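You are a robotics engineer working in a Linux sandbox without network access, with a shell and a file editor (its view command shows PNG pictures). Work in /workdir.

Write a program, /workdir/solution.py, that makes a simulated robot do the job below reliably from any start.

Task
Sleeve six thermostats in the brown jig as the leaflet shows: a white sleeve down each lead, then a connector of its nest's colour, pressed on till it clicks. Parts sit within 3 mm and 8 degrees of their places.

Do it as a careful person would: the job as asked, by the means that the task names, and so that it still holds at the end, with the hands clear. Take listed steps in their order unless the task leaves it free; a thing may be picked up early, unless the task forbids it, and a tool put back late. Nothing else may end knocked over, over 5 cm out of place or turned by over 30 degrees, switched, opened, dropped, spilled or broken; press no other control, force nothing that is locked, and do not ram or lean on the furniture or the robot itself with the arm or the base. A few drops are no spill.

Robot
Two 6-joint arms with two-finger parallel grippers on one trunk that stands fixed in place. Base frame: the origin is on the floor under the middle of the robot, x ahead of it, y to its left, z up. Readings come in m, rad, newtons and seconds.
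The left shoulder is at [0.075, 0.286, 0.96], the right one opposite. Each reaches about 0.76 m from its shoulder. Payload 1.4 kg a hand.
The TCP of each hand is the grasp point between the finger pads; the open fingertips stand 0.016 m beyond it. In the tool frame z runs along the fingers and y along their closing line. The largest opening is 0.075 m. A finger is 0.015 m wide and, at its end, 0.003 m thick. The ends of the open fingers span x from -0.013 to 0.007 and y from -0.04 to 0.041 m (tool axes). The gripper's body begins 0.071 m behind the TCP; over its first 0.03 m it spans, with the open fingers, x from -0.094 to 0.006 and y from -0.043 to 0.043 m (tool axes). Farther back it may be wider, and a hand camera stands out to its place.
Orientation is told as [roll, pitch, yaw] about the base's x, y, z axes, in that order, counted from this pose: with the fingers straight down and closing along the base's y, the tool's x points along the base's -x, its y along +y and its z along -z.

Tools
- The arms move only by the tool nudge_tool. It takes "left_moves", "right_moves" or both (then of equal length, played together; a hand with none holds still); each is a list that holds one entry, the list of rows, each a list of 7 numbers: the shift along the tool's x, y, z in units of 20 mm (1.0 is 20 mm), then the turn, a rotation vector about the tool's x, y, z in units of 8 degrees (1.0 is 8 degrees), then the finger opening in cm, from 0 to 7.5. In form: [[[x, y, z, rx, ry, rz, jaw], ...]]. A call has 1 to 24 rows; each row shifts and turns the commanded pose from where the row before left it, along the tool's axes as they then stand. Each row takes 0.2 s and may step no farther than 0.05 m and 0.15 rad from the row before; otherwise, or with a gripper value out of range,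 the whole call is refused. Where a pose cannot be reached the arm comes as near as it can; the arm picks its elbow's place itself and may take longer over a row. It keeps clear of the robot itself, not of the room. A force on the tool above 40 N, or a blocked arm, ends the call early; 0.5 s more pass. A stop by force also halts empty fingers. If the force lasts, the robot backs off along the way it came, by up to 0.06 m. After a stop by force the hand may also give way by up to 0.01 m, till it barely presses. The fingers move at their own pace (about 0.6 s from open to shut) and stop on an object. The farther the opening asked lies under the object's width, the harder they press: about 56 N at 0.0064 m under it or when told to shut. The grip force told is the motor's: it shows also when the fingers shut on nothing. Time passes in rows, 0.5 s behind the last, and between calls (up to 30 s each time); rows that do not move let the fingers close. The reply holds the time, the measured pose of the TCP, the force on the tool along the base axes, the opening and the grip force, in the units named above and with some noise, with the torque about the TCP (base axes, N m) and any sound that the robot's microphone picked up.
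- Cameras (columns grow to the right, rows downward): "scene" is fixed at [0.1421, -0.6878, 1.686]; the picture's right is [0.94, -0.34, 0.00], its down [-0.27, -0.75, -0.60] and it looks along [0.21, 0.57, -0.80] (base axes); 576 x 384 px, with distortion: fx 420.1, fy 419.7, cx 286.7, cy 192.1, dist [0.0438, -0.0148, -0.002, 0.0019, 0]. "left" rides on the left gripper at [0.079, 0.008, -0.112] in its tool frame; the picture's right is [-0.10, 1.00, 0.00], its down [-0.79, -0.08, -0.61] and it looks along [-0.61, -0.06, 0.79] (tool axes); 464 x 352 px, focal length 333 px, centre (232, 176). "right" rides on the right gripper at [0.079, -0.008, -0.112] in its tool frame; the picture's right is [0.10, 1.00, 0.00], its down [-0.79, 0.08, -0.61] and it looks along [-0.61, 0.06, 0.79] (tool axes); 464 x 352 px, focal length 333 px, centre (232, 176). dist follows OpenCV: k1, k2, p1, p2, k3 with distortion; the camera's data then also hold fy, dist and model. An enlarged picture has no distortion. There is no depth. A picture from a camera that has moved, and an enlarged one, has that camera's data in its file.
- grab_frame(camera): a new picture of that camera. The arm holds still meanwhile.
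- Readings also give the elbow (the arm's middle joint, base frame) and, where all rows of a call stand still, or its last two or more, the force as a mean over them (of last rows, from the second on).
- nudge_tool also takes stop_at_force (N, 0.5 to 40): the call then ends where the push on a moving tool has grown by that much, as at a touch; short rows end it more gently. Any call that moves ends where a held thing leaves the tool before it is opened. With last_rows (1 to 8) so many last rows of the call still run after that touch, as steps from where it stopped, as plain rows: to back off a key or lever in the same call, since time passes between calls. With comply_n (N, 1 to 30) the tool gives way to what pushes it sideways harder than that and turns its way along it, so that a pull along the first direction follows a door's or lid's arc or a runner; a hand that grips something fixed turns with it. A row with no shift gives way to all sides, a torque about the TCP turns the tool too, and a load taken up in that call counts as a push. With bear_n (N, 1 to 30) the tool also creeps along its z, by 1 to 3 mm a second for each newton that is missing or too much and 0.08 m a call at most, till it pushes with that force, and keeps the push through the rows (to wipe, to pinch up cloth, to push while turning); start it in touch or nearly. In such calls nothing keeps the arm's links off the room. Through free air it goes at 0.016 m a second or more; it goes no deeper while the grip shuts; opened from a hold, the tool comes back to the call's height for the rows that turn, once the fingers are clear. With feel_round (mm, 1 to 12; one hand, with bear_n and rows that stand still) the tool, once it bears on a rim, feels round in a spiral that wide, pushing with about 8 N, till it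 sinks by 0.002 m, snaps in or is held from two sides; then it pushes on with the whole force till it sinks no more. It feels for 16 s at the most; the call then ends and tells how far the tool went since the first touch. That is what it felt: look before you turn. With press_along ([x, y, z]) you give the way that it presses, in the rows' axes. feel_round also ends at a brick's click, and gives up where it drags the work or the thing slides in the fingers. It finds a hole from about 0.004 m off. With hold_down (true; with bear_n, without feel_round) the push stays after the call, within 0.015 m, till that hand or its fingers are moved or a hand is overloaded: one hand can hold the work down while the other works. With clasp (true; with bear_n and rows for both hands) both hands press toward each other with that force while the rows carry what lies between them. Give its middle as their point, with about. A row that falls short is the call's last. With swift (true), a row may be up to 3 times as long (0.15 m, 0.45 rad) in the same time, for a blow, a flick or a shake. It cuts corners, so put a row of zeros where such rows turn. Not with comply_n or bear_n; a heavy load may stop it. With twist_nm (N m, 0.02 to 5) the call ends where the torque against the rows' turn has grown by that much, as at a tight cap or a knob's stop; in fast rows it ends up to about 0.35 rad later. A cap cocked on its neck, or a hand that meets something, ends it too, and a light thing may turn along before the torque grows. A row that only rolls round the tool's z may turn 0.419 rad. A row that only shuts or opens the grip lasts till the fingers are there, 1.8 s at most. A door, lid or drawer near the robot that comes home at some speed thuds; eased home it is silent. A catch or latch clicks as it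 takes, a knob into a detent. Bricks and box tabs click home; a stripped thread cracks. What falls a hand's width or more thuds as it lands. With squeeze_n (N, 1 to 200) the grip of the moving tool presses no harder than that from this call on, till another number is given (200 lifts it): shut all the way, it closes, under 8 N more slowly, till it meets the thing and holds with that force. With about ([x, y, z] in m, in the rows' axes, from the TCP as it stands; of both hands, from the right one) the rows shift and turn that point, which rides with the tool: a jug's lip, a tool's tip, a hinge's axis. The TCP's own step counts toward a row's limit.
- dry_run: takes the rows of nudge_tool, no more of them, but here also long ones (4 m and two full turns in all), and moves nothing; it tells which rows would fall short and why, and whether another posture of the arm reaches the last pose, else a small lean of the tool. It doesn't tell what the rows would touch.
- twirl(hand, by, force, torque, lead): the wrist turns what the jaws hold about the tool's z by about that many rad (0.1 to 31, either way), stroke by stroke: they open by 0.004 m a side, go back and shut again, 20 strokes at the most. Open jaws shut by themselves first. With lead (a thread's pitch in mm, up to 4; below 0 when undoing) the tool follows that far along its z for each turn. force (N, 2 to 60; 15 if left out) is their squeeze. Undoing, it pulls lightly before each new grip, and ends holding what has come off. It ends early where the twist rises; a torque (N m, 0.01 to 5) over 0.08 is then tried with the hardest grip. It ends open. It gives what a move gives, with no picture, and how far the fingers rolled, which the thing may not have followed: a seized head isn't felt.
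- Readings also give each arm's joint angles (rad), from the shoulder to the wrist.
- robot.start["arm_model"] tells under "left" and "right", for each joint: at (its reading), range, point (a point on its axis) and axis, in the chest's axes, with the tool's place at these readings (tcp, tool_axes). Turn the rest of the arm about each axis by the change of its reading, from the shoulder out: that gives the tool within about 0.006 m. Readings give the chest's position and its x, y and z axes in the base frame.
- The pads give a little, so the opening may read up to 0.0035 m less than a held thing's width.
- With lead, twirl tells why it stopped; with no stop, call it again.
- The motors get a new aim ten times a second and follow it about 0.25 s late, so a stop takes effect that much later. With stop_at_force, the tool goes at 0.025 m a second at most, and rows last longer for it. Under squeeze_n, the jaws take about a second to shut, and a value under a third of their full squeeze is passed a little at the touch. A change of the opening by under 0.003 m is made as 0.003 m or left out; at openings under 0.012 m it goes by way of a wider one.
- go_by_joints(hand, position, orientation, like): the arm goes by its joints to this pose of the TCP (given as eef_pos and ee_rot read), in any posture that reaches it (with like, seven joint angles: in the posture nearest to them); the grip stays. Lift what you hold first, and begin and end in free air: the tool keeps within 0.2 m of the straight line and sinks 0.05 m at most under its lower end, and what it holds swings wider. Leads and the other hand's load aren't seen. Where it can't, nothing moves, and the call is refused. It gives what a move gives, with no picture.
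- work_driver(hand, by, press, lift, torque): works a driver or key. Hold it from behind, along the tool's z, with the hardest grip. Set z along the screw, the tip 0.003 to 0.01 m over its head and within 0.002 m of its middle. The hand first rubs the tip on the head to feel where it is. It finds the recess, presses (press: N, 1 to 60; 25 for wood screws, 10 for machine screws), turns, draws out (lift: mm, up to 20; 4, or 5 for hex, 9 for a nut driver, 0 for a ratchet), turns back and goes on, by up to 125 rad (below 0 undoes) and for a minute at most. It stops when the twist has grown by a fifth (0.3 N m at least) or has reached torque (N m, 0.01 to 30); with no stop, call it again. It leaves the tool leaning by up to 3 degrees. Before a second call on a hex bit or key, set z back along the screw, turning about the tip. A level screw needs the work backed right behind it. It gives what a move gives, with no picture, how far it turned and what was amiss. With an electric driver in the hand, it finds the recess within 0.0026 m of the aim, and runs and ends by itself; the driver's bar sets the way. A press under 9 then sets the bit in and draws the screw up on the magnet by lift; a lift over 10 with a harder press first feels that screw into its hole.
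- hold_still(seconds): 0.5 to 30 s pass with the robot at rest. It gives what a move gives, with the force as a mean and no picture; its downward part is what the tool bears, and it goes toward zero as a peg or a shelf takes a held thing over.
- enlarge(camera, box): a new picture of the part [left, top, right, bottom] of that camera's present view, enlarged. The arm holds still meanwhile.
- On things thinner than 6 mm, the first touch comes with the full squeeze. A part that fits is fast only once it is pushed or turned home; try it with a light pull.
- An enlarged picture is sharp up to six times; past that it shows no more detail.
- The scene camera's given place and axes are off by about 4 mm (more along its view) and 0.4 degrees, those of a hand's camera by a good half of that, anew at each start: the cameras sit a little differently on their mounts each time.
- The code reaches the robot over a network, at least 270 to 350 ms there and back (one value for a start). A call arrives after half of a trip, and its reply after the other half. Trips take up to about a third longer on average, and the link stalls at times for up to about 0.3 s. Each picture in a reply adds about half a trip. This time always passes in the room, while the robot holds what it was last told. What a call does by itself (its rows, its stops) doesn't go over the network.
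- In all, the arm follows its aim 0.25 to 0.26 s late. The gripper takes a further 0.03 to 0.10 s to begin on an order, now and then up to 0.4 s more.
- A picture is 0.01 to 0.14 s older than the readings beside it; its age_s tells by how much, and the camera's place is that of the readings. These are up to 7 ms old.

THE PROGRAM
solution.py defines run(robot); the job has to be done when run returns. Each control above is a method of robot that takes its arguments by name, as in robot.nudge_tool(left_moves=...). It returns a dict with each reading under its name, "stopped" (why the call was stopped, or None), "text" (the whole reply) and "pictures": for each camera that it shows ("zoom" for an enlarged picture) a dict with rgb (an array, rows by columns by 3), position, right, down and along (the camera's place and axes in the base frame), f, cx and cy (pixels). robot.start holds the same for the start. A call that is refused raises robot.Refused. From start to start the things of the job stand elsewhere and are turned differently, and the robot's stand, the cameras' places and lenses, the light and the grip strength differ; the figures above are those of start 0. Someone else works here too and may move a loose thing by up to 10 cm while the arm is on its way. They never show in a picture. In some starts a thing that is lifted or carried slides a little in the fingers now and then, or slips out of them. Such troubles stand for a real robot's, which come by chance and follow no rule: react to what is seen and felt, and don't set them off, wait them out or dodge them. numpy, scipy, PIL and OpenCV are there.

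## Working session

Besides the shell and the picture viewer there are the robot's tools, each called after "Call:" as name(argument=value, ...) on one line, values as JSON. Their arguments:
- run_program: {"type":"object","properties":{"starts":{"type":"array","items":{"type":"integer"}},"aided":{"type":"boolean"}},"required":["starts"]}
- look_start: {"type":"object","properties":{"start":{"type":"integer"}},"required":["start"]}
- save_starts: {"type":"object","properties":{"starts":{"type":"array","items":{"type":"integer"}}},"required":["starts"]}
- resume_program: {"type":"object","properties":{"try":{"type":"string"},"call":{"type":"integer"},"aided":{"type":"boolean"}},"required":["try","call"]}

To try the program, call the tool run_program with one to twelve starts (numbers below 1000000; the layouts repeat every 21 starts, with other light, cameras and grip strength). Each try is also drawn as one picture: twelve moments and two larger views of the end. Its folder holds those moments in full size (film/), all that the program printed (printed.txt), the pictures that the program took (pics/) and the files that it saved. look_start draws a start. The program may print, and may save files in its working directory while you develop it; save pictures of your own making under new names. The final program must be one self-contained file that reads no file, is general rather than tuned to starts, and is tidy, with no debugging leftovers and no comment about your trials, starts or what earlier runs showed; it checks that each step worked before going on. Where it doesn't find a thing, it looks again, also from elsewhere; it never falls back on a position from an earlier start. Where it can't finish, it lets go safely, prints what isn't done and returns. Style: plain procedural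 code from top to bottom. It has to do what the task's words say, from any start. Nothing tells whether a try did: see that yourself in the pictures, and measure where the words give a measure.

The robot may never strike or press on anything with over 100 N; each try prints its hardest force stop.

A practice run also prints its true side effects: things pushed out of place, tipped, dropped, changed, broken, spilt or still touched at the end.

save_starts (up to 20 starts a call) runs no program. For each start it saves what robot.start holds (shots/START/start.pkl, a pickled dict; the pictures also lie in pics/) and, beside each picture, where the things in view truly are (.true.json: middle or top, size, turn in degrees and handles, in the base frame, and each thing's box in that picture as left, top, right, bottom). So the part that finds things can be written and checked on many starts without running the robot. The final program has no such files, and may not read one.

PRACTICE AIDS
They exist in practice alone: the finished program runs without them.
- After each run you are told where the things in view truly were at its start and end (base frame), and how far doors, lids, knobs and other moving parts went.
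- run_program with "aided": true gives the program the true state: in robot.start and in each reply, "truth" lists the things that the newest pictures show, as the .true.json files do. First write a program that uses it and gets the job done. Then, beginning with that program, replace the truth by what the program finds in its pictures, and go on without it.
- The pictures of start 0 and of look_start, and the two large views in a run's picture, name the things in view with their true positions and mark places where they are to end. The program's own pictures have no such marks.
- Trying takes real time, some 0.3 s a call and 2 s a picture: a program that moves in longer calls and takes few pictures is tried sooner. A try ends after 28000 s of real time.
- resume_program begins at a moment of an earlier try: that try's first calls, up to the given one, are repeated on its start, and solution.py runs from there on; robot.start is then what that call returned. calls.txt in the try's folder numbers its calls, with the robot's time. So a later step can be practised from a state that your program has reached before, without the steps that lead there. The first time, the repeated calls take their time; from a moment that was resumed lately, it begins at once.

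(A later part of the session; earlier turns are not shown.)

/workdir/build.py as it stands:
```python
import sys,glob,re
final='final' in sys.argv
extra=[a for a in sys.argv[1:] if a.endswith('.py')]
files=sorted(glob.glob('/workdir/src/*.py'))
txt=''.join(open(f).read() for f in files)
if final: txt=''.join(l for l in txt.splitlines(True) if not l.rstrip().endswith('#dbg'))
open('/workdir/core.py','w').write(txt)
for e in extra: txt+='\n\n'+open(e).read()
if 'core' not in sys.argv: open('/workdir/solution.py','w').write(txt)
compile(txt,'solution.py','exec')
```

```bash
cd /workdir && cat src/65_plan.py
```

```text
# ---------------------------------------------------------------- choosing poses

# Where a hand's camera sits in the tool's frame, and how far from the tool's z its picture begins.
CAMERA_PLACE, PICTURE_RIM = np.array([0.079, 0, -0.112]), 10 * DEG
WATCHING_JAW = 0.05
# How much wider than a part the fingers may open for it, with the cost of that, by whether the part stands.
SLACKS = {True: ((20 * MM, 0), (14 * MM, 1)), False: ((11 * MM, 0), (5 * MM, 0.7))}


def pitch_of(axes):
    return np.arctan2(-axes[..., 2, 0], -axes[..., 2, 2])


def strain(arm, p, axes):
    """What it costs to work near the joints' stops; infinite out of reach."""
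    room = joint_room(arm, p, axes)
    return np.where(room > 0.06, 3 * np.maximum(0.35 - room, 0), np.inf)


def blocked(eyes, spots, balls):
    """For each camera place (rows) and spot (columns), whether one of some balls comes between them."""
    spots = np.reshape(spots, (-1, 1, 3))
    ways, offsets = np.reshape(eyes, (-1, 1, 1, 3)) - spots, balls[:, :3] - spots
    nearest = np.clip(dot(offsets, ways) / dot(ways, ways), 0, 1)[..., None] * ways
    return (norm(offsets - nearest) - balls[:, 3]).min(-1) < 0.5 * MM


def hidden(eyes, spots, spare):
    """The same for the things on the bench."""
    spots = np.reshape(spots, (-1, 1, 3))
    ways = np.reshape(eyes, (-1, 1, 1, 3)) - spots
    return room_gap(spots + np.linspace(0, 1, 50)[4:, None] ** 2 * ways, spare).min(-1) < 1.5 * MM


def out_of_sight(eyes, part):
    return hidden(eyes, middle_of(part) + 1.5 * MM * UP, [part])[:, 0]


def balls_of(arm, pose, opening):
    middles, radii = arm_balls(arm, pose[0][None], pose[1][None])
    fingers = finger_balls(opening)
    return np.vstack([np.c_[middles[0], radii], np.c_[placed(pose, fingers[:, :3]), fingers[:, 3]]])


def viewpoints(arm, target, elevations, distances, sideways=(0,)):
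    """Tool poses that have the target in the free half of the camera's picture, with the ways they look."""
    yaw, elevation, distance, aside = combinations(np.arange(0, 360, 15) * DEG, np.array(elevations) * DEG, distances, sideways)
    axes = tool_axes(yaw, 66 * DEG - elevation)
    sight = dot(axes @ arm["mount"][1], unit(np.array([0, -0.25, 1]) + np.outer(aside, (1, 0, 0)))[:, None])
    p = target - distance[:, None] * sight - axes @ arm["mount"][0]
    first = posture(arm, *tool_pose(arm))[0]
    cost = strain(arm, p, axes) + 0.25 * norm(posture(arm, p, axes)[0] - first) + abs(aside)
    return p, axes, sight, distance, cost


def likeness(sights, others):
    """How nearly each line of sight repeats one of some others: 0 from 35 degrees apart on, 1 if it is the same."""
    return sum(ramp(sights @ other, np.cos(35 * DEG), 1) for other in others)


def view_for(arm, target, spare=(), unlike=(), margin=0.015, elevation=70 * DEG):
    """A pose above all things from which the camera sees a place well, with its cost; None if there is none."""
    p, axes, sight, distance, cost = viewpoints(arm, target, (30, 40, 50, 60, 70), (0.24, 0.28, 0.33, 0.39, 0.46, 0.55), (0, 0.3, -0.3))
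    cost = cost + 6 * distance + 4 * abs(np.sin(elevation) + sight[:, 2]) + 3.6 * likeness(sight, unlike)
    cost[lowest_point(arm, p, axes) < CRUISE - 0.025 + margin] = np.inf
    some = np.argsort(cost)[:min(200, np.isfinite(cost).sum())]
    if len(some):
        some = some[np.minimum(*clearance(arm, p[some], axes[some], 0.075, alone=True)) > margin]
    if not len(some):
        return None
    spots = target + np.array([(0, 0, 0), (9, 9, 0), (9, -9, 0), (-9, 9, 0), (-9, -9, 0)]) * MM
    ends = [end for part in spare if part and part["kind"] == "connector" for end in placed(part["frame"], np.outer((0, 0, 24), MM * UP))]
    spots, eyes = np.vstack([spots] + ends), target - distance[some, None] * sight[some]
    total = cost[some] + 0.6 * hidden(eyes, spots, spare).sum(1) + 0.6 * in_line(eyes, target, spare)
    best = some[total.argmin()]
    return total.min(), (p[best], axes[best])


def watch_poses(arm, part, nest, pose, unlike=()):
    """Poses, each with its cost, from which the other hand sees this one fit a part from this pose on; the best first."""
    kind = part["kind"]
    watcher, target = other_arm(arm), work_spots(kind, nest).mean(0)
    drop, elevation, elevations = dict(thermostat=(0.015, 42, (30, 40, 50, 60)), sleeve=(0.09, 28, (5, 12, 20, 30, 40, 50)),
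                                       connector=(0.05, 14, (5, 12, 20, 30, 40)))[kind]
    p, axes, sight, distance, cost = viewpoints(watcher, target, elevations, (0.2, 0.25, 0.3, 0.36, 0.43, 0.51, 0.6), (0, 0.35, -0.35))
    cost = cost + 3 * distance + 4 * abs(sight[:, 2] + np.sin(elevation * DEG)) + 3 * likeness(sight, unlike)
    some = np.flatnonzero(np.isfinite(cost))
    cost[some] += watching_cost(target - distance[some, None] * sight[some], arm, part, nest, pose)
    order = np.argsort(cost)[:np.isfinite(cost).sum()]
    for first in range(0, len(order), 100):
        some = order[first:first + 100]
        gaps = [arms_gap(watcher, p[some], axes[some], WATCHING_JAW, arm, (pose[0] + rise * UP, pose[1])) - 0.012
                for rise in (-drop, 0, 0.06)]
        gaps += clearance(watcher, p[some], axes[some], WATCHING_JAW, alone=True)
        for i in some[np.min(gaps, 0) > 0.015]:
            yield cost[i], (p[i], axes[i])


def in_line(eyes, tip, spare):
    """For each camera place, whether another upright part stands so nearly in line with a lead that it could be taken for it."""
    offsets = np.array([flat(part["frame"][0] - tip) for part in world["parts"]
                        if stands(part) and not part.get("held") and not any(part is other for other in spare)]).reshape(-1, 3)
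    return (abs(unit(np.cross(UP, tip - np.reshape(eyes, (-1, 3)))) @ offsets[norm(offsets) < 0.12].T) < 10 * MM).any(1)


def work_spots(kind, nest):
    """What a camera has to see while a part is fitted."""
    if kind == "thermostat":
        return placed(nest_frame(nest), block((-10, 10), (-5, 5), (20,)))
    return lead_tip(nest) + np.outer((10, -5, -25), MM * UP)


def before_the_paper(eyes, nest):
    """For each camera place, how much of a sleeve that comes down over a nest has the white leaflet behind it (0 to 1)."""
    spots = lead_tip(nest) + np.array([0, 12, 28])[:, None, None] * MM * UP
    beyond = spots + unit(spots - np.reshape(eyes, (-1, 1, 1, 3))) * np.arange(0.02, 0.7, 0.02)[:, None]
    return ((box_gap(beyond, *world["screens"][-1]) < 5 * MM) & (beyond[..., 2] > TABLE - 0.02)).any(2).mean(1)


def own_sight_cost(arm, part, nest, pose):
    """How ill the holding hand's own camera sees the lead."""
    if part["kind"] == "thermostat":
        return 0
    eye, spots, spare = camera_pose(arm, pose)[0], work_spots(part["kind"], nest), [part] + in_nest(nest)
    return (4 * hidden(eye, spots, spare).any() + 3 * in_line(eye, spots[0], spare)[0]
            + 3 * (part["kind"] == "sleeve") * before_the_paper(eye, nest)[0])


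def watching_cost(eyes, arm, part, nest, pose):
    """How ill cameras at these places tell what the holding hand's own camera cannot; infinite if they do not see the work."""
    kind, eyes = part["kind"], np.reshape(eyes, (-1, 3))
    spots, spare = work_spots(kind, nest), [part] + in_nest(nest)
    own, hand = camera_pose(arm, pose)[0], balls_of(arm, pose, WIDTHS[kind])
    apart = abs(np.cross(unit(flat(spots[0] - eyes)), unit(flat(spots[0] - own)))[:, 2])
    blind, cost = (hidden(eyes, spots, spare) | blocked(eyes, spots, hand)).any(1) | (apart < 0.45), 5 * (1 - apart)
    if kind != "thermostat":
        blind |= in_line(eyes, spots[0], spare)
    if kind == "sleeve":
        cost += 3 * before_the_paper(eyes, nest)
    if kind == "connector":
        rim = lead_tip(nest) + 14 * MM * UP + np.outer((-1, 1), CONNECTOR_RADIUS * unit(flat(pose[1][:, 2])))
        blind |= blocked(eyes + 25 * MM * UP, rim, hand).any(1)
    return np.where(blind, np.inf, cost)


def stands(part):
    return part["frame"][1][2, 2] > 0.7


def shows_colour(part):
    """Whether a part is known by its colour; the others are known by a pale streak."""
    return part["kind"] == "connector" or part["kind"] == "thermostat" and stands(part)


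def support_under(points):
    """Height of what things at these places lie on."""
    height = TABLE
    for frame, low, high in world["supports"]:
        inside = local(frame, points)[..., :2]
        height = np.where(np.all((inside > low[:2]) & (inside < high[:2]), -1), frame[0][2], height)
    return height


def floor_under(points):
    """The same for places that may be low beside the jig or the holder."""
    height = support_under(points)
    return np.where(height < points[..., 2] + 3 * MM, height, TABLE)


def tip_depth(axes, opening):
    """How far the lowest corner of the fingertips is under the TCP."""
    ends = axes[..., 2, :] @ (np.array([(-6, 0, 16), (7, 0, 16)]) * MM).T
    return abs(axes[..., 2, 1]) * (opening / 2 + 3 * MM) - ends.min(-1)


def grasps(part, exact):
    """Tool poses in which the fingers lie round a part, what speaks against each, and how wide the part is for them.

    exact asks for those in which the part can be fitted; the others only do to move it about.
    """
    foot, axis, kind = part["frame"][0], part["frame"][1][:, 2], part["kind"]
    if stands(part):
        heights = dict(thermostat=(35, 47, 60, 75, 86), sleeve=(55, 46, 38), connector=(17,))[kind]
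        height, yaw, pitch = combinations(np.array(heights) * MM, np.arange(0, 360, 10) * DEG, np.arange(-20, 86, 7.5) * DEG)
        axes = turn(np.cross(UP, axis)) @ tool_axes(yaw, pitch)
        p, width = foot + height[:, None] * axis, np.full(len(height), WIDTHS[kind])
        # A sleeve that is gripped low can jam in its hole.
        off_best = 120 * (height[0] - height) + 3 * (height < 40 * MM) if kind == "sleeve" else 25 * (height - height[0])
        cost = off_best + 1.5 * abs(pitch - 22 * DEG)
    else:
        any_how, across = kind == "connector" and not exact, unit(np.cross(UP, axis))
        places = dict(thermostat=(35, 23, 45, 55, 72), sleeve=(33, 27, 21), connector=(15.5, 12) + (6, 19) * any_how)[kind]
        # Fingers that come down off centre roll a connector away from a wall.
        place, way, pitch, lean, aside = combinations(np.array(places) * MM, (0, np.pi), np.arange(-45, 61, 7.5) * DEG,
                                                      np.array((0, 12, -12) + (24, -24) * (not exact)) * DEG,
                                                      np.array((0,) + (2, -2, 4.5, -4.5) * any_how) * MM)
        cost = 100 * abs(place - place[0]) * (kind != "thermostat") + abs(pitch + 15 * DEG) + 20 * lean ** 2 + 700 * abs(aside)
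        spot, width = foot + np.outer(place, axis) + np.outer(aside, across), np.full(len(cost), WIDTHS[kind])
        axes = turn(lean[:, None] * unit(flat(axis))) @ tool_axes(heading(axis) + way, pitch)
        if any_how:
            aside, way, pitch = combinations(np.arange(-4, 5, 2) * MM, (np.pi / 2, -np.pi / 2), np.arange(-30, 41, 10) * DEG)
            spot = np.vstack([spot, foot + CONNECTOR_LENGTH / 2 * axis + np.outer(aside, across)])
            axes = np.vstack([axes, tool_axes(heading(axis) + way, pitch)])
            cost, width = np.r_[cost, 2.5 + 200 * abs(aside) + abs(pitch)], np.r_[width, np.full(len(aside), CONNECTOR_LENGTH)]
        p = spot - 13 * MM * axes[..., 2]
        floor = floor_under(spot) + 0.5 * MM + tip_depth(axes, width + 5 * MM)
        higher = np.maximum(floor - p[:, 2], -2 * MM / abs(axes[:, 2, 2]))
        # Leaning fingers rise along themselves, so that the part stays midway between them.
        upward = unit(UP - axes[:, 2, 1:2] * axes[:, :, 1])
        p = p + upward * (higher / upward[:, 2])[:, None]
        cost = cost + np.where(higher < 6 * MM, 400 * np.maximum(higher - 1.5 * MM, 0), np.inf)
        if kind == "thermostat":
            fingers = finger_balls(WIDTHS[kind] + 5 * MM)
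            tips = p[:, None] + fingers[:, :3] @ axes.transpose(0, 2, 1)
            cost[np.min([rod_gap(tips, *case) - fingers[:, 3] for case in rods_of(part)[1:]], (0, 2)) < 0] = np.inf
        if near_a_step(middle_of(part)):
            cost = cost + 2.5 * out_of_sight(p + 5 * MM * UP + axes @ CAMERA_PLACE, part)
    cost = cost + sum(2.5 * ramp(np.sum(axes * tried, (1, 2)), 2.7, 3) for tried in part.get("tried", []))
    if exact:
        eye = p + axes @ CAMERA_PLACE - foot
        elevation = np.arcsin(unit(eye) @ axis)
        # The camera has to see a thermostat's case, and the lead under a sleeve or a connector.
        lowest = -eye - 21 * MM * (kind != "thermostat") * axis
        to_rim = np.arctan2(-dot(lowest, axes[..., 0]), dot(lowest, axes[..., 2])) - PICTURE_RIM
        if kind == "thermostat":
            cost = cost + 1.5 * ramp(-elevation, -34 * DEG, -24 * DEG)
            cost[(to_rim < 5 * DEG) | (elevation < 24 * DEG) | (not stands(part))] = np.inf
        else:
            cost = cost + 1.5 * ramp(-to_rim, -4 * DEG, 0)
            cost[(to_rim < 0.5 * DEG) | (elevation > 58 * DEG) | (dot(foot - p, axes[..., 0]) < 0)] = np.inf
    return p, axes, cost, width


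def crowding(arm, p, axes, opening, spare, lifts):
    """What it costs to have the hand near things in this pose and above it; infinite if it is too near."""
    lifts = np.array(lifts) * MM
    near, far = clearance(arm, p + lifts[:, None] * UP, np.array([axes] * len(lifts)), opening, spare, alone=True)
    if near.min() < 1.2 * MM or far.min() < 4 * MM:
        return np.inf
    return 0.25 * max(5 - near[1:].min() / MM, 0) + 0.12 * max(15 - far.min() / MM, 0)


def goal_strain(arm, grips, goals, rise):
    """What it costs to bring a part down to each goal (columns) with each grip (rows)."""
    p, axes = tool_for(goals, (grips[0][:, None], grips[1][:, None]))
    return goals[2] + strain(arm, p, axes) + strain(arm, p + rise * UP, axes)


def free_grasps(arm, part, p, axes, cost, width):
    """The numbers of the cheapest grasps that have room for the hand, a few hundred at most."""
    order, free = np.argsort(cost)[:np.isfinite(cost).sum()], []
    for first in range(0, len(order), 200):
        for size in np.unique(width) if len(free) < 150 else []:
            some = order[first:first + 200][width[order[first:first + 200]] == size]
            if len(some):
                near, far = clearance(arm, p[some] + 2 * MM * UP, axes[some], size + SLACKS[stands(part)][-1][0], [part], True)
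                free += list(some[(near > 1.2 * MM) & (far > 4 * MM)])
    return np.array(free, int)


def choose_move(part, goals, rise, exact=True, sides=SIDES, judge=None):
    """The best way to bring a part to one of the goals (origins, axes, costs), coming down to it by rise.

    judge(arm, pose, number) may add a cost for coming in to a goal in a pose. Returns the arm, the pose and the opening
    with which it takes the part, how it then has it, and the goal; or None.
    """
    held, options = part.get("held"), []
    if held:
        grips, width = (part["grip"][0][None], part["grip"][1][None]), [arms[held]["width"]]
    else:
        p, axes, cost, width = grasps(part, exact)
        grips = grip_of((p, axes), part)
    for side in [held] if held else sides:
        start, some = np.zeros(1), np.zeros(1, int)
        if not held:
            start = cost + strain(arms[side], p, axes) + strain(arms[side], p + 0.025 * UP, axes)
            if len(goals[2]) < 10:
                start[np.isinf(goal_strain(arms[side], grips, goals, rise).min(1))] = np.inf
            some = free_grasps(arms[side], part, p, axes, start, width)
        if len(some):
            total = start[some, None] + goal_strain(arms[side], (grips[0][some], grips[1][some]), goals, rise)
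            options += [(total[i, j], side, some[i], j) for i, j in np.argwhere(np.isfinite(total))]
    best, takes, misses, checks = (np.inf, None), {}, {}, 0
    for total, side, i, j in sorted(options):
        if total >= best[0] or checks > (250 if best[0] < total + 3 else 1200):
            break
        if misses.get((side, i), 0) > (400 if held else 15):
            continue
        arm, grip = dict(arms[side], load=None), (grips[0][i], grips[1][i])
        if (side, i) not in takes:
            checks += 1
            takes[side, i] = (0, 0) if held else min(
                (crowding(arm, p[i], axes[i], width[i] + slack, [part], (2, 6, 25, 55, 90)) + extra, width[i] + slack)
                for slack, extra in SLACKS[stands(part)])
        total += takes[side, i][0]
        if total < best[0]:
            checks += 1
            there = tool_for((goals[0][j], goals[1][j]), grip)
            total += crowding(arm, *there, max(width[i] + 0.009, 0.016), [part], (2, 6, 30, 60, 90))
            over = (there[0] + (rise - 2 * MM) * UP, there[1])
            total += judge(arms[side], over, j) if judge and total < best[0] else 0
            misses[side, i] = misses.get((side, i), 0) + 1
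            if total < best[0]:
                best = (total, dict(arm=arms[side], grip=grip, opening=takes[side, i][1], width=width[i], cost=total, goal=j,
                                    frame=(goals[0][j], goals[1][j]), over=over, pose=None if held else (p[i], axes[i])))
    return best[1]


def nest_frame(nest):
    """Where a thermostat is to sit: its screw toward the end of the jig that the leaflet shows it facing."""
    return placed(world["jig"], (0, NEST_Y[nest], NEST_FLOOR - JIG_TOP)), world["jig"][1] @ yawed(-90 * DEG)


def lead_tip(nest):
    return nest_frame(nest)[0] + LEAD_TOP * UP


def fitted_frame(kind, nest):
    foot, axes = nest_frame(nest)
    return foot + dict(thermostat=0, sleeve=SLEEVE_FOOT, connector=LEAD_TOP - CONNECTOR_DEPTH)[kind] * UP, axes


def fitting_goals(part, nests, costs=None):
    """The frames in which a part may be let go at these nests, as choose_move takes them; how high it has to come in over
    them; and the nest of each."""
    kind = part["kind"]
    nest, yaw = combinations(nests, [0] if kind == "thermostat" else np.arange(0, 360, 7.5) * DEG)
    feet = np.array([fitted_frame(kind, i)[0] for i in nest])
    if kind == "sleeve":
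        feet[:, 2] += 3 * MM if "hole" in part else 50 * MM
    rise = 15 * MM + (0 if kind == "thermostat" else lead_tip(0)[2] - feet[0, 2])
    return (feet, nest_frame(0)[1] @ yawed(yaw), np.zeros(len(nest)) if costs is None else costs[nest]), rise, nest


def brushing_cost(part, nest, pose):
    """What speaks against fingers that end close by the other leads: the hand's lean is corrected as it goes down."""
    fingers = finger_balls(0.016)
    gap = parts_gap(placed(pose, fingers[:, :3]), [part] + in_nest(nest)) - fingers[:, 3]
    return 3 * ramp(-gap.min(), -15 * MM, -3 * MM)


def plan_fitting(part, nests, costs, failures=(), sides=SIDES):
    """The best way to bring a part to one of these nests so that it can be fitted and watched; None if there is none.

    failures holds the moves that did not work before.
    """
    goals, rise, nest_of = fitting_goals(part, nests, costs)
    judged = []

    def like(arm, pose, nest, move, angle):
        return move["arm"] is arm and move["nest"] == nest and norm(turn_of(pose[1] @ move["over"][1].T)) < angle

    def judge(arm, pose, number):
        nest = nest_of[number]
        known = [move["cost"] for move in judged if like(arm, pose, nest, move, 16 * DEG)]
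        if not known:
            known = [next(watch_poses(arm, part, nest, pose), [10])[0] if len(judged) < 40 else 10]
            judged.append(dict(arm=arm, nest=nest, over=pose, cost=known[0]))
        again = sum((move["nest"] == nest) + like(arm, pose, nest, move, 25 * DEG) for move in failures)
        end = (pose[0] - rise * UP, pose[1])
        pressing = pressing_cost(arm, end, nest) if part["kind"] == "connector" else 0
        return max(known[0] - 3, 0) + own_sight_cost(arm, part, nest, pose) + brushing_cost(part, nest, end) + pressing + again

    move = choose_move(part, goals, rise, True, sides, judge)
    return move and dict(move, nest=nest_of[move["goal"]])


def when_jig_is_full(function, *arguments):
    """What a function gives if all thermostats stand in the jig with their sleeves and connectors."""
    parts = world["parts"]
    world["parts"] = loose("connector") + [dict(kind=kind, frame=fitted_frame(kind, nest), nest=nest)
                                           for nest in range(6) for kind in ("thermostat", "sleeve")]
    try:
        return function(*arguments)
    finally:
        world["parts"] = parts


def onward_cost(part, frames, nests):
    """For level frames on the bench, about what it would cost to fit the part from there."""
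    example = dict(part, frame=(frames[0][0], frames[1][0]), tried=[])
    fallen = part["kind"] == "thermostat" and not stands(example)
    p, axes, cost, _ = grasps(example, not fallen)
    if fallen:
        # It can be stood up by a hand that leans toward its case.
        some = np.flatnonzero((axes[:, :, 2] @ example["frame"][1][:, 2] < -0.55) & (cost < 2))
    else:
        some = np.flatnonzero(cost < (np.inf if stands(example) else 1.2))[::11 if stands(example) else 1]
    grips, cost = grip_of((p[some], axes[some]), example), cost[some]
    p, axes = tool_for(frames, (grips[0][:, None], grips[1][:, None]))
    goals, rise, _ = fitting_goals(part, nests)
    best, each = np.full(len(frames[0]), 12.0), np.arange(len(frames[0]))
    for arm in arms.values():
        total = (cost + (5 if fallen else goal_strain(arm, grips, goals, rise).min(1)))[:, None] + strain(arm, p, axes)
        i = total.argmin(0)
        far = clearance(dict(arm, load=None), p[i, each], axes[i, each], 0.02, [part], True)[1]
        best = np.minimum(best, total[i, each] + 6 * ramp(-far, -0.03, 0))
    return best


def bench_goals(part, nests):
    """Free places to which a part may be moved, with what it would cost to fit it from there.

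    A fallen thermostat is stood up, or else laid so that it can be.
    """
    kind, fallen = part["kind"], not stands(dict(frame=part["origin"] if part.get("held") else part["frame"]))
    xs = np.r_[np.arange(-0.22, -0.06, 0.035), 0.07, 0.105]
    spots = placed(world["jig"], grid(xs, np.arange(-0.16, 0.3, 0.045), TABLE - JIG_TOP)).reshape(-1, 3)
    others = np.array([middle_of(other) for other in world["parts"] if other is not part and not other.get("held")] + [UP])
    room = np.minimum(norm(flat(spots[:, None] - others)).min(1) - 15 * MM,
                      np.min([box_gap(spots + height * UP, *box) for box in world["boxes"] for height in (0.01, 0.06)], 0))
    ways = dict(thermostat=[np.eye(3)] + [FALLEN] * fallen, sleeve=[LYING if fallen else np.eye(3)], connector=[LYING])[kind]
    goals = []
    for way in ways:
        lying = way[2, 2] < 0.5
        needed = 50 * MM if kind == "sleeve" or way is FALLEN else 30 * MM
        i, yaw = combinations(np.flatnonzero(room > needed), np.arange(0, 360, 30) * DEG)
        axes, middle = yawed(yaw) @ way, 0.4 * LEAD_TOP * UP if way is FALLEN else MIDDLES[kind]
        feet = spots[i] + lying * ((LYING_HEIGHTS[kind] + 3 * MM) * UP - axes @ middle)
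        if len(i):
            arguments = (part, (feet, axes), nests)
            onward = when_jig_is_full(onward_cost, *arguments) if kind == "connector" else onward_cost(*arguments)
            goals.append((feet, axes, 1.5 * onward + 30 * np.maximum(0.06 - room[i], 0) + norm(spots[i] - middle_of(part))))
    if not goals:
        raise Trouble("there is no free place on the bench")
    return tuple(map(np.concatenate, zip(*goals)))
```

```bash
cd /workdir && cat src/70_handle.py; cat x0.py x1.py
```

```text
# ---------------------------------------------------------------- handling

RODS = dict(thermostat=[((0, 0, 9), (0, 0, 93), 2.5), ((-11, 4.5, 4.5), (11, 4.5, 4.5), 4.5), ((-11, -4.5, 4.5), (11, -4.5, 4.5), 4.5)],
            sleeve=[((0, 0, 2), (0, 0, 64), 2.5)],
            connector=[((0, 0, 3.5), (0, 0, 16), 4.5), ((0, 0, 16), (0, 0, 24), 2.2)])


def rods_of(part):
    return [(*placed(part["frame"], np.array([a, b]) * MM), radius * MM) for a, b, radius in RODS[part["kind"]]]


def grip_of(tool, part):
    """A part's frame as the tool has it. A round part is taken to have its x on the side to which the fingers point."""
    inverse = np.swapaxes(tool[1], -1, -2)
    axes = inverse @ part["frame"][1]
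    if part["kind"] != "thermostat":
        y = unit(np.cross(axes[..., 2], (1e-3, 0, 1)))
        axes = np.stack([np.cross(y, axes[..., 2]), y, axes[..., 2]], -1)
    return dot((part["frame"][0] - tool[0])[..., None, :], inverse), axes


def tool_for(frame, grip):
    axes = frame[1] @ np.swapaxes(grip[1], -1, -2)
    return frame[0] - dot(axes, grip[0][..., None, :]), axes


def carried(tool, grip):
    return placed(tool, grip[0]), tool[1] @ grip[1]


def note_grip(arm, part, grip):
    part["held"], part["grip"] = arm["side"], grip
    arm["load"] = np.array([(*point, radius) for a, b, radius in rods_of(dict(part, frame=grip))
                            for point in np.linspace(a, b, int(norm(b - a) / (4 * MM)) + 2)])


def settle(arm, p, axes, within=0.5 * MM, about=None, tries=6):
    """Bring the hand exactly to a nearby pose, against the friction of the joints."""
    about = p if about is None else about
    for _ in range(tries):
        here = tool_pose(arm)
        spin = turn_of(axes @ here[1].T)
        point = placed(here, local((p, axes), about))
        if norm(about - point) < within and norm(spin) < 0.7 * DEG:
            return True
        gain = 0.9 if norm(about - point) > 3 * MM else 0.6
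        if step(arm, gain * (about - point), gain * spin * (norm(spin) > 0.5 * DEG), point, rest=1)["stopped"]:
            raise Trouble("the %s hand met something" % arm["side"])
        if norm(arm["aim"][0] - arm["reading"][0]) > 15 * MM:
            log("  settle held up", (arm["aim"][0] - arm["reading"][0]) / MM, arm["force"]) #dbg
            ease_off(arm)
            break
    return False


def lower(arm, point, goal, drop, pace=1.5 * MM):
    """Lower the hand by drop, keeping a point of it over the goal. Tells whether it came to bear on something.

    A soft posture shows that by lagging behind its command, a stiff one by the force.
    """
    first, lag, forces = placed(tool_pose(arm), point)[2], np.inf, [max(arm["force"][2], 2)]
    for _ in range(int(drop / pace) + 8):
        here = placed(tool_pose(arm), point)
        if first - here[2] > drop - 0.4 * MM:
            return False
        down = min(pace, max(drop - first + here[2], 1 * MM))
        if step(arm, 0.5 * flat(goal - here) - down * UP, rest=1)["stopped"]:
            return True
        behind = arm["reading"][0][2] - arm["aim"][0][2]
        log("   lower", (placed(tool_pose(arm), point) - goal) / MM, behind / MM, arm["force"]) #dbg
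        if behind > max(lag, 0.5 * MM) + 3 * MM or arm["force"][2] > max(np.median(forces), 2) + 7:
            return True
        lag = min(lag, behind)
        forces.append(arm["force"][2])
    return True


def ease_off(arm):
    """Take most of the push out of a hand that bears on something."""
    step(arm, arm["reading"][0] - arm["aim"][0], rest=1)


def wiggle(arm, about, radius, twist):
    """Stir the commanded pose round in a spiral that opens and closes again."""
    p, axes = arm["aim"]
    lever = tool_pose(arm)[0] - about
    poses = []
    for i in range(1, 23):
        size = min(i / 8, 1, (22 - i) / 6)
        spin = yawed(size * twist * np.sin(i * 0.6))
        poses.append((p + size * radius * yawed(i * 0.95)[:, 0] + spin @ lever - lever, spin @ axes))
    return play(arm, poses, 1)


def in_own_view(arm, point):
    return in_picture(camera_of(arm), project(camera_of(arm), point), 25)


def nearer_by_size(view, part):
    """The frame of a lying connector, brought toward the camera if it looks clearly too large for its distance."""
    sight = unit(middle_of(part) - view["pose"][0])
    frame, quality = fit_part([view], part, np.vstack([across_sight(view, part), freedom([15 * MM * sight])]), 1.5 * MM)
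    nearer = np.clip((part["frame"][0] - frame[0]) @ sight - 3 * MM, 0, 10 * MM) if quality > 0.93 else 0
    log("  size", (part["frame"][0] - frame[0]) @ sight / MM, quality) #dbg
    return part["frame"][0] - nearer * sight, part["frame"][1]


def line_up(arm, part, grip, above):
    """Look at a part from just before the grasp and bring the fingers exactly round it."""
    kind, along = part["kind"], 0 if stands(part) else 2
    for _ in range(3):
        before, quality = part["frame"], 0
        if shows_colour(part) and in_own_view(arm, middle_of(part)):
            view = look_closely(arm, middle_of(part), 0.075)
            frame, quality, margin = fit_either_way([unhidden(view, part)], part, across_sight(view, part), 5 * MM)
            if frame[1][:, along] @ before[1][:, along] < 0 and (margin < 0.03 or quality < 0.8) or frame[1][2, 2] < -0.7:
                frame = reversed_frame(dict(part, frame=frame))
            if kind == "thermostat" and frame[0][2] < before[0][2]:
                # The fingers must not come down on the case, so it is taken to be nearer rather than lower.
                sight = middle_of(part) - view["pose"][0]
                frame = (frame[0] + sight * (before[0][2] - frame[0][2]) / sight[2], frame[1])
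            if not stands(part) and by_the_jig(part) > 0.1:
                # Far from the jig, the hand's height is least well known.
                frame = nearer_by_size(unhidden(view, part), dict(part, frame=frame))
        if quality < 0.55 and kind != "connector":
            spot, axis = placed(before, local(before, tool_for(before, grip)[0])[2] * UP), before[1][:, 2]
            view = look_closely(arm, spot, 0.07)
            radius = SLEEVE_RADIUS if kind == "sleeve" else LEAD_RADIUS
            toward_camera = axis if not stands(part) and grip[1][0, 2] > 0 else -axis
            _, aside, quality = find_rod(view, spot + 20 * MM * toward_camera, spot, radius, 7 * MM, 2 * MM)
            frame = (before[0] + aside * across_view(view, spot, -toward_camera), before[1])
        log("  line up", world.get("shots"), (frame[0] - before[0]) / MM if quality else "", quality) #dbg
        if quality < 0.5 and kind == "connector" and out_of_sight(camera_of(arm)["pose"][0], part).any():
            frame = before
        elif quality < 0.5:
            raise Trouble("the %s is not between the fingers" % kind)
        part["frame"] = frame
        if frame[1][:, along] @ before[1][:, along] < np.cos(20 * DEG):
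            raise Trouble("the %s lies otherwise than was thought" % kind)
        p, axes = tool_for(frame, grip)
        off = norm(flat(p - tool_pose(arm)[0]))
        settle(arm, p + above * UP, axes, 0.8 * MM, tries=3)
        if off < 3.5 * MM:
            return


def centre_on_hole(arm, sleeve):
    """Bring a sleeve's foot midway between the fingers, by sight: closing off centre would jam it in its hole."""
    for _ in range(12):
        low, high = placed(sleeve["frame"], np.outer((20, 52), MM * UP))
        view = look_closely(arm, (low + high) / 2, 0.08)
        aside, _, quality = find_rod(view, low, high, SLEEVE_RADIUS, 5 * MM, 2 * MM)
        if quality < 0.6:
            return
        tool, shift = tool_pose(arm), aside * across_view(view, low)
        sleeve["frame"] = (sleeve["frame"][0] + shift, sleeve["frame"][1])
        off = local(tool, low + shift)[1]
        log("  centre", view["n"], off / MM, quality) #dbg
        if abs(off) < 0.6 * MM:
            return
        step(arm, 0.7 * np.clip(off, -2 * MM, 2 * MM) * tool[1][:, 1], rest=1)


def grasp(part, move):
    """Close a hand on a part as planned."""
    arm, grip, (p, axes) = move["arm"], move["grip"], move["pose"]
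    part.update(frame=carried((p, axes), grip), tried=part.get("tried", []) + [axes], examined=None)
    arm["jaw"] = move["opening"]
    to_floor = p[2] - floor_under(p + 13 * MM * axes[:, 2]) - tip_depth(axes, move["opening"])
    by_a_wall = clearance(arm, p + 14 * MM * UP, axes, move["opening"], world["parts"])[0][0] < 5 * MM
    arrival, hover = (0, 0) if stands(part) else (30 * MM, 24 * MM) if by_a_wall else (14 * MM, 7 * MM)
    log("  hover", hover / MM) #dbg
    travel(arm, p + arrival * UP, axes)
    line_up(arm, part, grip, hover)
    if "hole" in part:
        centre_on_hole(arm, part)
    elif not stands(part):
        p, axes = tool_for(part["frame"], grip)
        if lower(arm, np.zeros(3), p, tool_pose(arm)[0][2] - p[2] + (5 * MM if to_floor < 2 * MM else 0)):
            # What the fingertips have touched tells how far along the line of sight the part truly is.
            sight = unit(middle_of(part) - camera_of(arm)["pose"][0])
            higher = tool_pose(arm)[0][2] + 0.5 * MM - p[2] + to_floor
            shift = flat(sight) * higher * sight[2] / (0.25 + sight[2] ** 2) + higher * UP
            log("  touch", shift / MM) #dbg
            ease_off(arm)
            if higher > (6 if by_a_wall else 8) * MM + part.get("leeway", 0):
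                # If they stop so high again, it was the bench after all.
                part["leeway"] = 2.5 * MM
                raise Trouble("the fingers came down on something over the %s" % part["kind"])
            part["frame"] = (part["frame"][0] + shift, part["frame"][1])
            settle(arm, p + shift + 0.3 * MM * UP, axes, 1 * MM, tries=2)
    set_jaw(arm, 0)
    log("shut", part["kind"], arm["opening"] / MM) #dbg
    if not move["width"] - PAD_GIVE < arm["opening"] < move["width"] + 1.5 * MM:
        set_jaw(arm, move["opening"])
        raise Trouble("the fingers did not close on the %s" % part["kind"])
    tool = tool_pose(arm)
    between = placed(part["frame"], local(part["frame"], tool[0])[2] * UP if move["width"] < CONNECTOR_LENGTH else 13 * MM * UP)
    part["frame"] = (part["frame"][0] - local(tool, between)[1] * tool[1][:, 1], part["frame"][1])
    arm["width"], part["origin"] = move["width"], part["frame"]
    note_grip(arm, part, grip_of(tool, part))


def lift(arm, part):
    """Lift a grasped part a little, and see that it has come along and how it sits in the fingers."""
    step(arm, 0.025 * UP, pace=0.004, rest=1)
    lifted = dict(part, frame=carried(tool_pose(arm), part["grip"]))
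    if shows_colour(part) and in_own_view(arm, middle_of(lifted)):
        view = unhidden(look_closely(arm, middle_of(lifted), 0.09), part)
        frame, quality = fit_part([view], lifted, across_sight(view, lifted))
        log("  held", view["n"], (frame[0] - lifted["frame"][0]) / MM, quality) #dbg
        if quality > (0.6 if norm(frame[0] - lifted["frame"][0]) < 3 * MM else 0.7):
            part["frame"] = frame
            note_grip(arm, part, grip_of(tool_pose(arm), part))
        elif part["kind"] == "thermostat" and fit_part([view], part, across_sight(view, part), 5 * MM)[1] > 0.65:
            step(arm, -0.022 * UP, pace=0.004, rest=1)
            let_go(arm, part, part["frame"])
            raise Trouble("the thermostat did not come along")


def let_go(arm, part, frame):
    """Open the fingers as wide as the things round them allow, and rise."""
    part.update(held=None, frame=frame, examined=None, detail=0, stuck=0)
    part.pop("hole", None)
    arm["load"] = None
    p, axes = tool_pose(arm)
    rising = (p + np.outer((3, 15, 35, 60), MM * UP), np.array([axes] * 4))
    set_jaw(arm, max(arm["width"] + np.array([8, 14, 22, 32]) * MM,
                     key=lambda opening: np.minimum(clearance(arm, *rising, opening)[0], 0.012).min() - 0.02 * opening))
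    up = way_up(arm, tool_pose(arm), CRUISE)
    if up and way_is_free(arm, up, True):
        follow(arm, up[1:], 10 * MM)


def set_down(arm, part, frame):
    """Put a held part on the bench in this frame."""
    p, axes = tool_for(frame, part["grip"])
    travel(arm, p + 12 * MM * UP, axes)
    settle(arm, p + 6 * MM * UP, axes, 1.2 * MM, tries=3)
    if lower(arm, part["grip"][0], frame[0], 15 * MM, 2 * MM):
        ease_off(arm)
    let_go(arm, part, frame)
def setup(robot):
    np.set_printoptions(linewidth=250,suppress=True,precision=2)
    world.update(robot=robot,boxes=[((np.zeros(3),np.eye(3)),(-0.15,-0.43,0.78),(0.165,0.43,0.895))],parts=[])
    for side in SIDES: arms[side]=new_arm(side,robot.start)
    take_readings(robot.start)
    for a in arms.values():a['aim']=a['reading']
    v=new_view(robot.start['pictures']['scene'],np.ones(3));world['scene']=v['pose'];world['white']=white_balance(v['rgb'])
    for a in arms.values():
        a['white']=white_balance(robot.start['pictures'][a['side']]['rgb'])
        travel(a,*pose_at(a,[0,-0.1,1.3,0.7,0,0]));calibrate_camera(a)
        park(a)
    v=look(None);x=find_jig(v)
    world['jig']=level_frame(x,JIG_TOP)
    v=look(None,world['jig'][0],2.5);x,q=fit_level(v,JIG_EDGES,x,JIG_TOP,(8,4,2,2));log('jig',x*1000,q)
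    world['jig']=level_frame(x,JIG_TOP);world['colours']=[COLOURS[i] for i in dot_colours(v).argmax(1)]
    v=look(None,placed(world['jig'],(0,-0.2,0)),2);h=find_holder(v)
    world['holder']=level_frame(h,HOLDER_TOP)
    v=look(None,world['holder'][0],4);h,q=fit_level(v,HOLDER_EDGES,h,HOLDER_TOP,(8,4,2,2));world['holder']=level_frame(h,HOLDER_TOP)
    world['boxes']+=[(world['jig'],(-0.032,-0.156,-0.02),(0.024,0.156,0)),(world['holder'],(-0.084,-0.062,-0.02),(0.084,0.062,0.0)),((placed(world['jig'],(0.17,0,-0.014)),world['jig'][1]@turn(np.array([0,0.52,0]))),(0,-0.25,0),(0.3,0.9,0.31))]
    rng=np.random.default_rng(1)
    for a in arms.values():
        n=0
        for k in range(3000):
            R=tool_axes(rng.uniform(-2.5,2.5),rng.uniform(-0.2,0.9));T=placed(world['jig'],(0,rng.uniform(-0.1,0.1),0))
            d=R@a['mount'][1]@unit(np.array([rng.uniform(-0.2,0.2),-0.27,1]));p=T-d*rng.uniform(0.2,0.32)-R@a['mount'][0]
            if joint_room(a,p,R)<0.1 or lowest_point(a,p,R)[0]<0.865 or min(clearance(a,p,R,0.075))[0]<0.02:continue
            try:travel(a,p,R)
            except Trouble as e:log(e);continue
            v=look(a);ok=locate_camera(v,7*DEG if n==0 else 3*DEG)
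            n+=1
            if n==3:break
        park(a)
def dump(name):
    pickle.dump(({k:v for k,v in world.items() if k!='robot'},arms),open(name,'wb'))
class Wrap:
    def __init__(s,robot,start): s.r=robot;s.start=start;s.n=0
    def __getattr__(s,k):
        f=getattr(s.r,k)
        if k=='Refused':return f
        def g(**kw):
            r=f(**kw);s.last=r
            odd=[l[:200] for l in r['text'].splitlines() if not l.startswith(('left_','right_','chest','truth','clock','left j','right j','taken','stops so')) and 'of its own' not in l]
            if odd:log('   TEXT',k,odd)
            return r
        return g
def restore(robot,name,start):
    np.set_printoptions(linewidth=250,suppress=True,precision=2)
    w,a=pickle.load(open(name,'rb'));world.update(w);arms.update(a)
    for q in arms.values():q['parked']=q['parked'] or 0;q['parking']=False
    world['robot']=Wrap(robot,pickle.load(open(start,'rb')));take_readings(robot.start)
def seen(name=''):
    return [t for t in world['robot'].last.get('truth',[]) if name in t['name']]
def view_pose(a,T,dist,yaw,pitch,up=0.0):
    R=tool_axes(yaw,pitch);d=R@a['mount'][1]@unit(np.array([0,-up,1]));return T-d*dist-R@a['mount'][0],R
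def show(name=''):
    log(*['\n   %s %s yaw %s tilt %s z %s'%(t['name'][-12:],t['centre'],t['yaw'],t['tilt'],t['foot_top_z']) for t in seen(name)])

def parts5():
    o=np.array([-0.0045,-0.001,0]);P=[]
    for x,y,yaw in ((0.478,0.196,160),(0.632,0.037,178),(0.585,0.182,124),(0.432,-0.044,-168),(0.692,0.234,-1),(0.402,0.019,-120)):
        P.append(dict(kind='thermostat',colour='yellow',frame=(np.array([x,y,0.74])+o,yawed(yaw*DEG))))
    for h in HOLDER_SLEEVES:P.append(dict(kind='sleeve',frame=(placed(world['holder'],h-16*MM*UP),np.eye(3))))
    for c,p,yaw in (('red',(0.486,-0.074,0.753),-153),('blue',(0.369,-0.328,0.745),162),('yellow',(0.508,-0.117,0.759),48),('blue',(0.503,-0.274,0.745),178),('red',(0.373,-0.223,0.745),-81),('yellow',(0.423,-0.244,0.745),-45)):
        R=yawed(yaw*DEG)@turn(np.array([0,np.pi/2,0]));P.append(dict(kind='connector',colour=c,frame=(np.array(p)+o-0.013*R[:,2],R)))
    world['parts']=P;return P
def say(r,a):
    log(r['stopped'],'tcp',tool_pose(a)[0]*1000,'F',a['force'],'open',a['opening']*1000,r[a['side']+'_gripper_force'],'lag',(a['aim'][0]-a['reading'][0])*1000,[l[:300] for l in r['text'].splitlines() if not l.startswith(('left_','right_','chest','clock','truth','left j','right j','taken')) and 'of its own' not in l])

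def near(name,p,d=0.04):
    T=world['robot'].grab_frame(camera='scene').get('truth',[])
    log(*['%s %s yaw %s tilt %s z %s'%(t['name'][-12:],t['centre'],t['yaw'],t['tilt'],t['foot_top_z']) for t in T if name in t['name'] and norm(flat(np.array(t['centre'])-p))<d])
import sys
def checkpoint(name):
    dump(name+'.pkl');world['robot'].hold_still(seconds=0.5);log('CHECKPOINT',name)
real_run=run
def guarded(robot,f):
    np.set_printoptions(linewidth=250,suppress=True,precision=2)
    out=sys.stdout;sys.stdout=open('log.txt','w')
    try:f()
    except Exception:
        traceback.print_exc(file=sys.stdout);print('EXC',traceback.format_exc().splitlines()[-1],file=out)
    sys.stdout.flush()
    t=open('log.txt').read()
    print('cpu %.0f'%time.process_time(),'nests',[len(in_nest(n)) for n in range(6)],'good',sum(bool(p.get('good')) for p in world['parts']),'troubles',t.count('TROUBLE'),'lost',t.count('LOST'),'amiss',t.count('AMISS'),'clock %.0f'%world['clock'],'aside',t.count('ASIDE'),file=out)
    dump('end.pkl')
def run(robot):
    pickle.dump(robot.start,open('start.pkl','wb'))
    guarded(robot,lambda:real_run(Wrap(robot,robot.start)))
```

```bash
cd /workdir && cp -r src src_bak11 && python3 build.py x0.py x1.py && cp solution.py solution_dev055.py
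```

```text
(no output)
```

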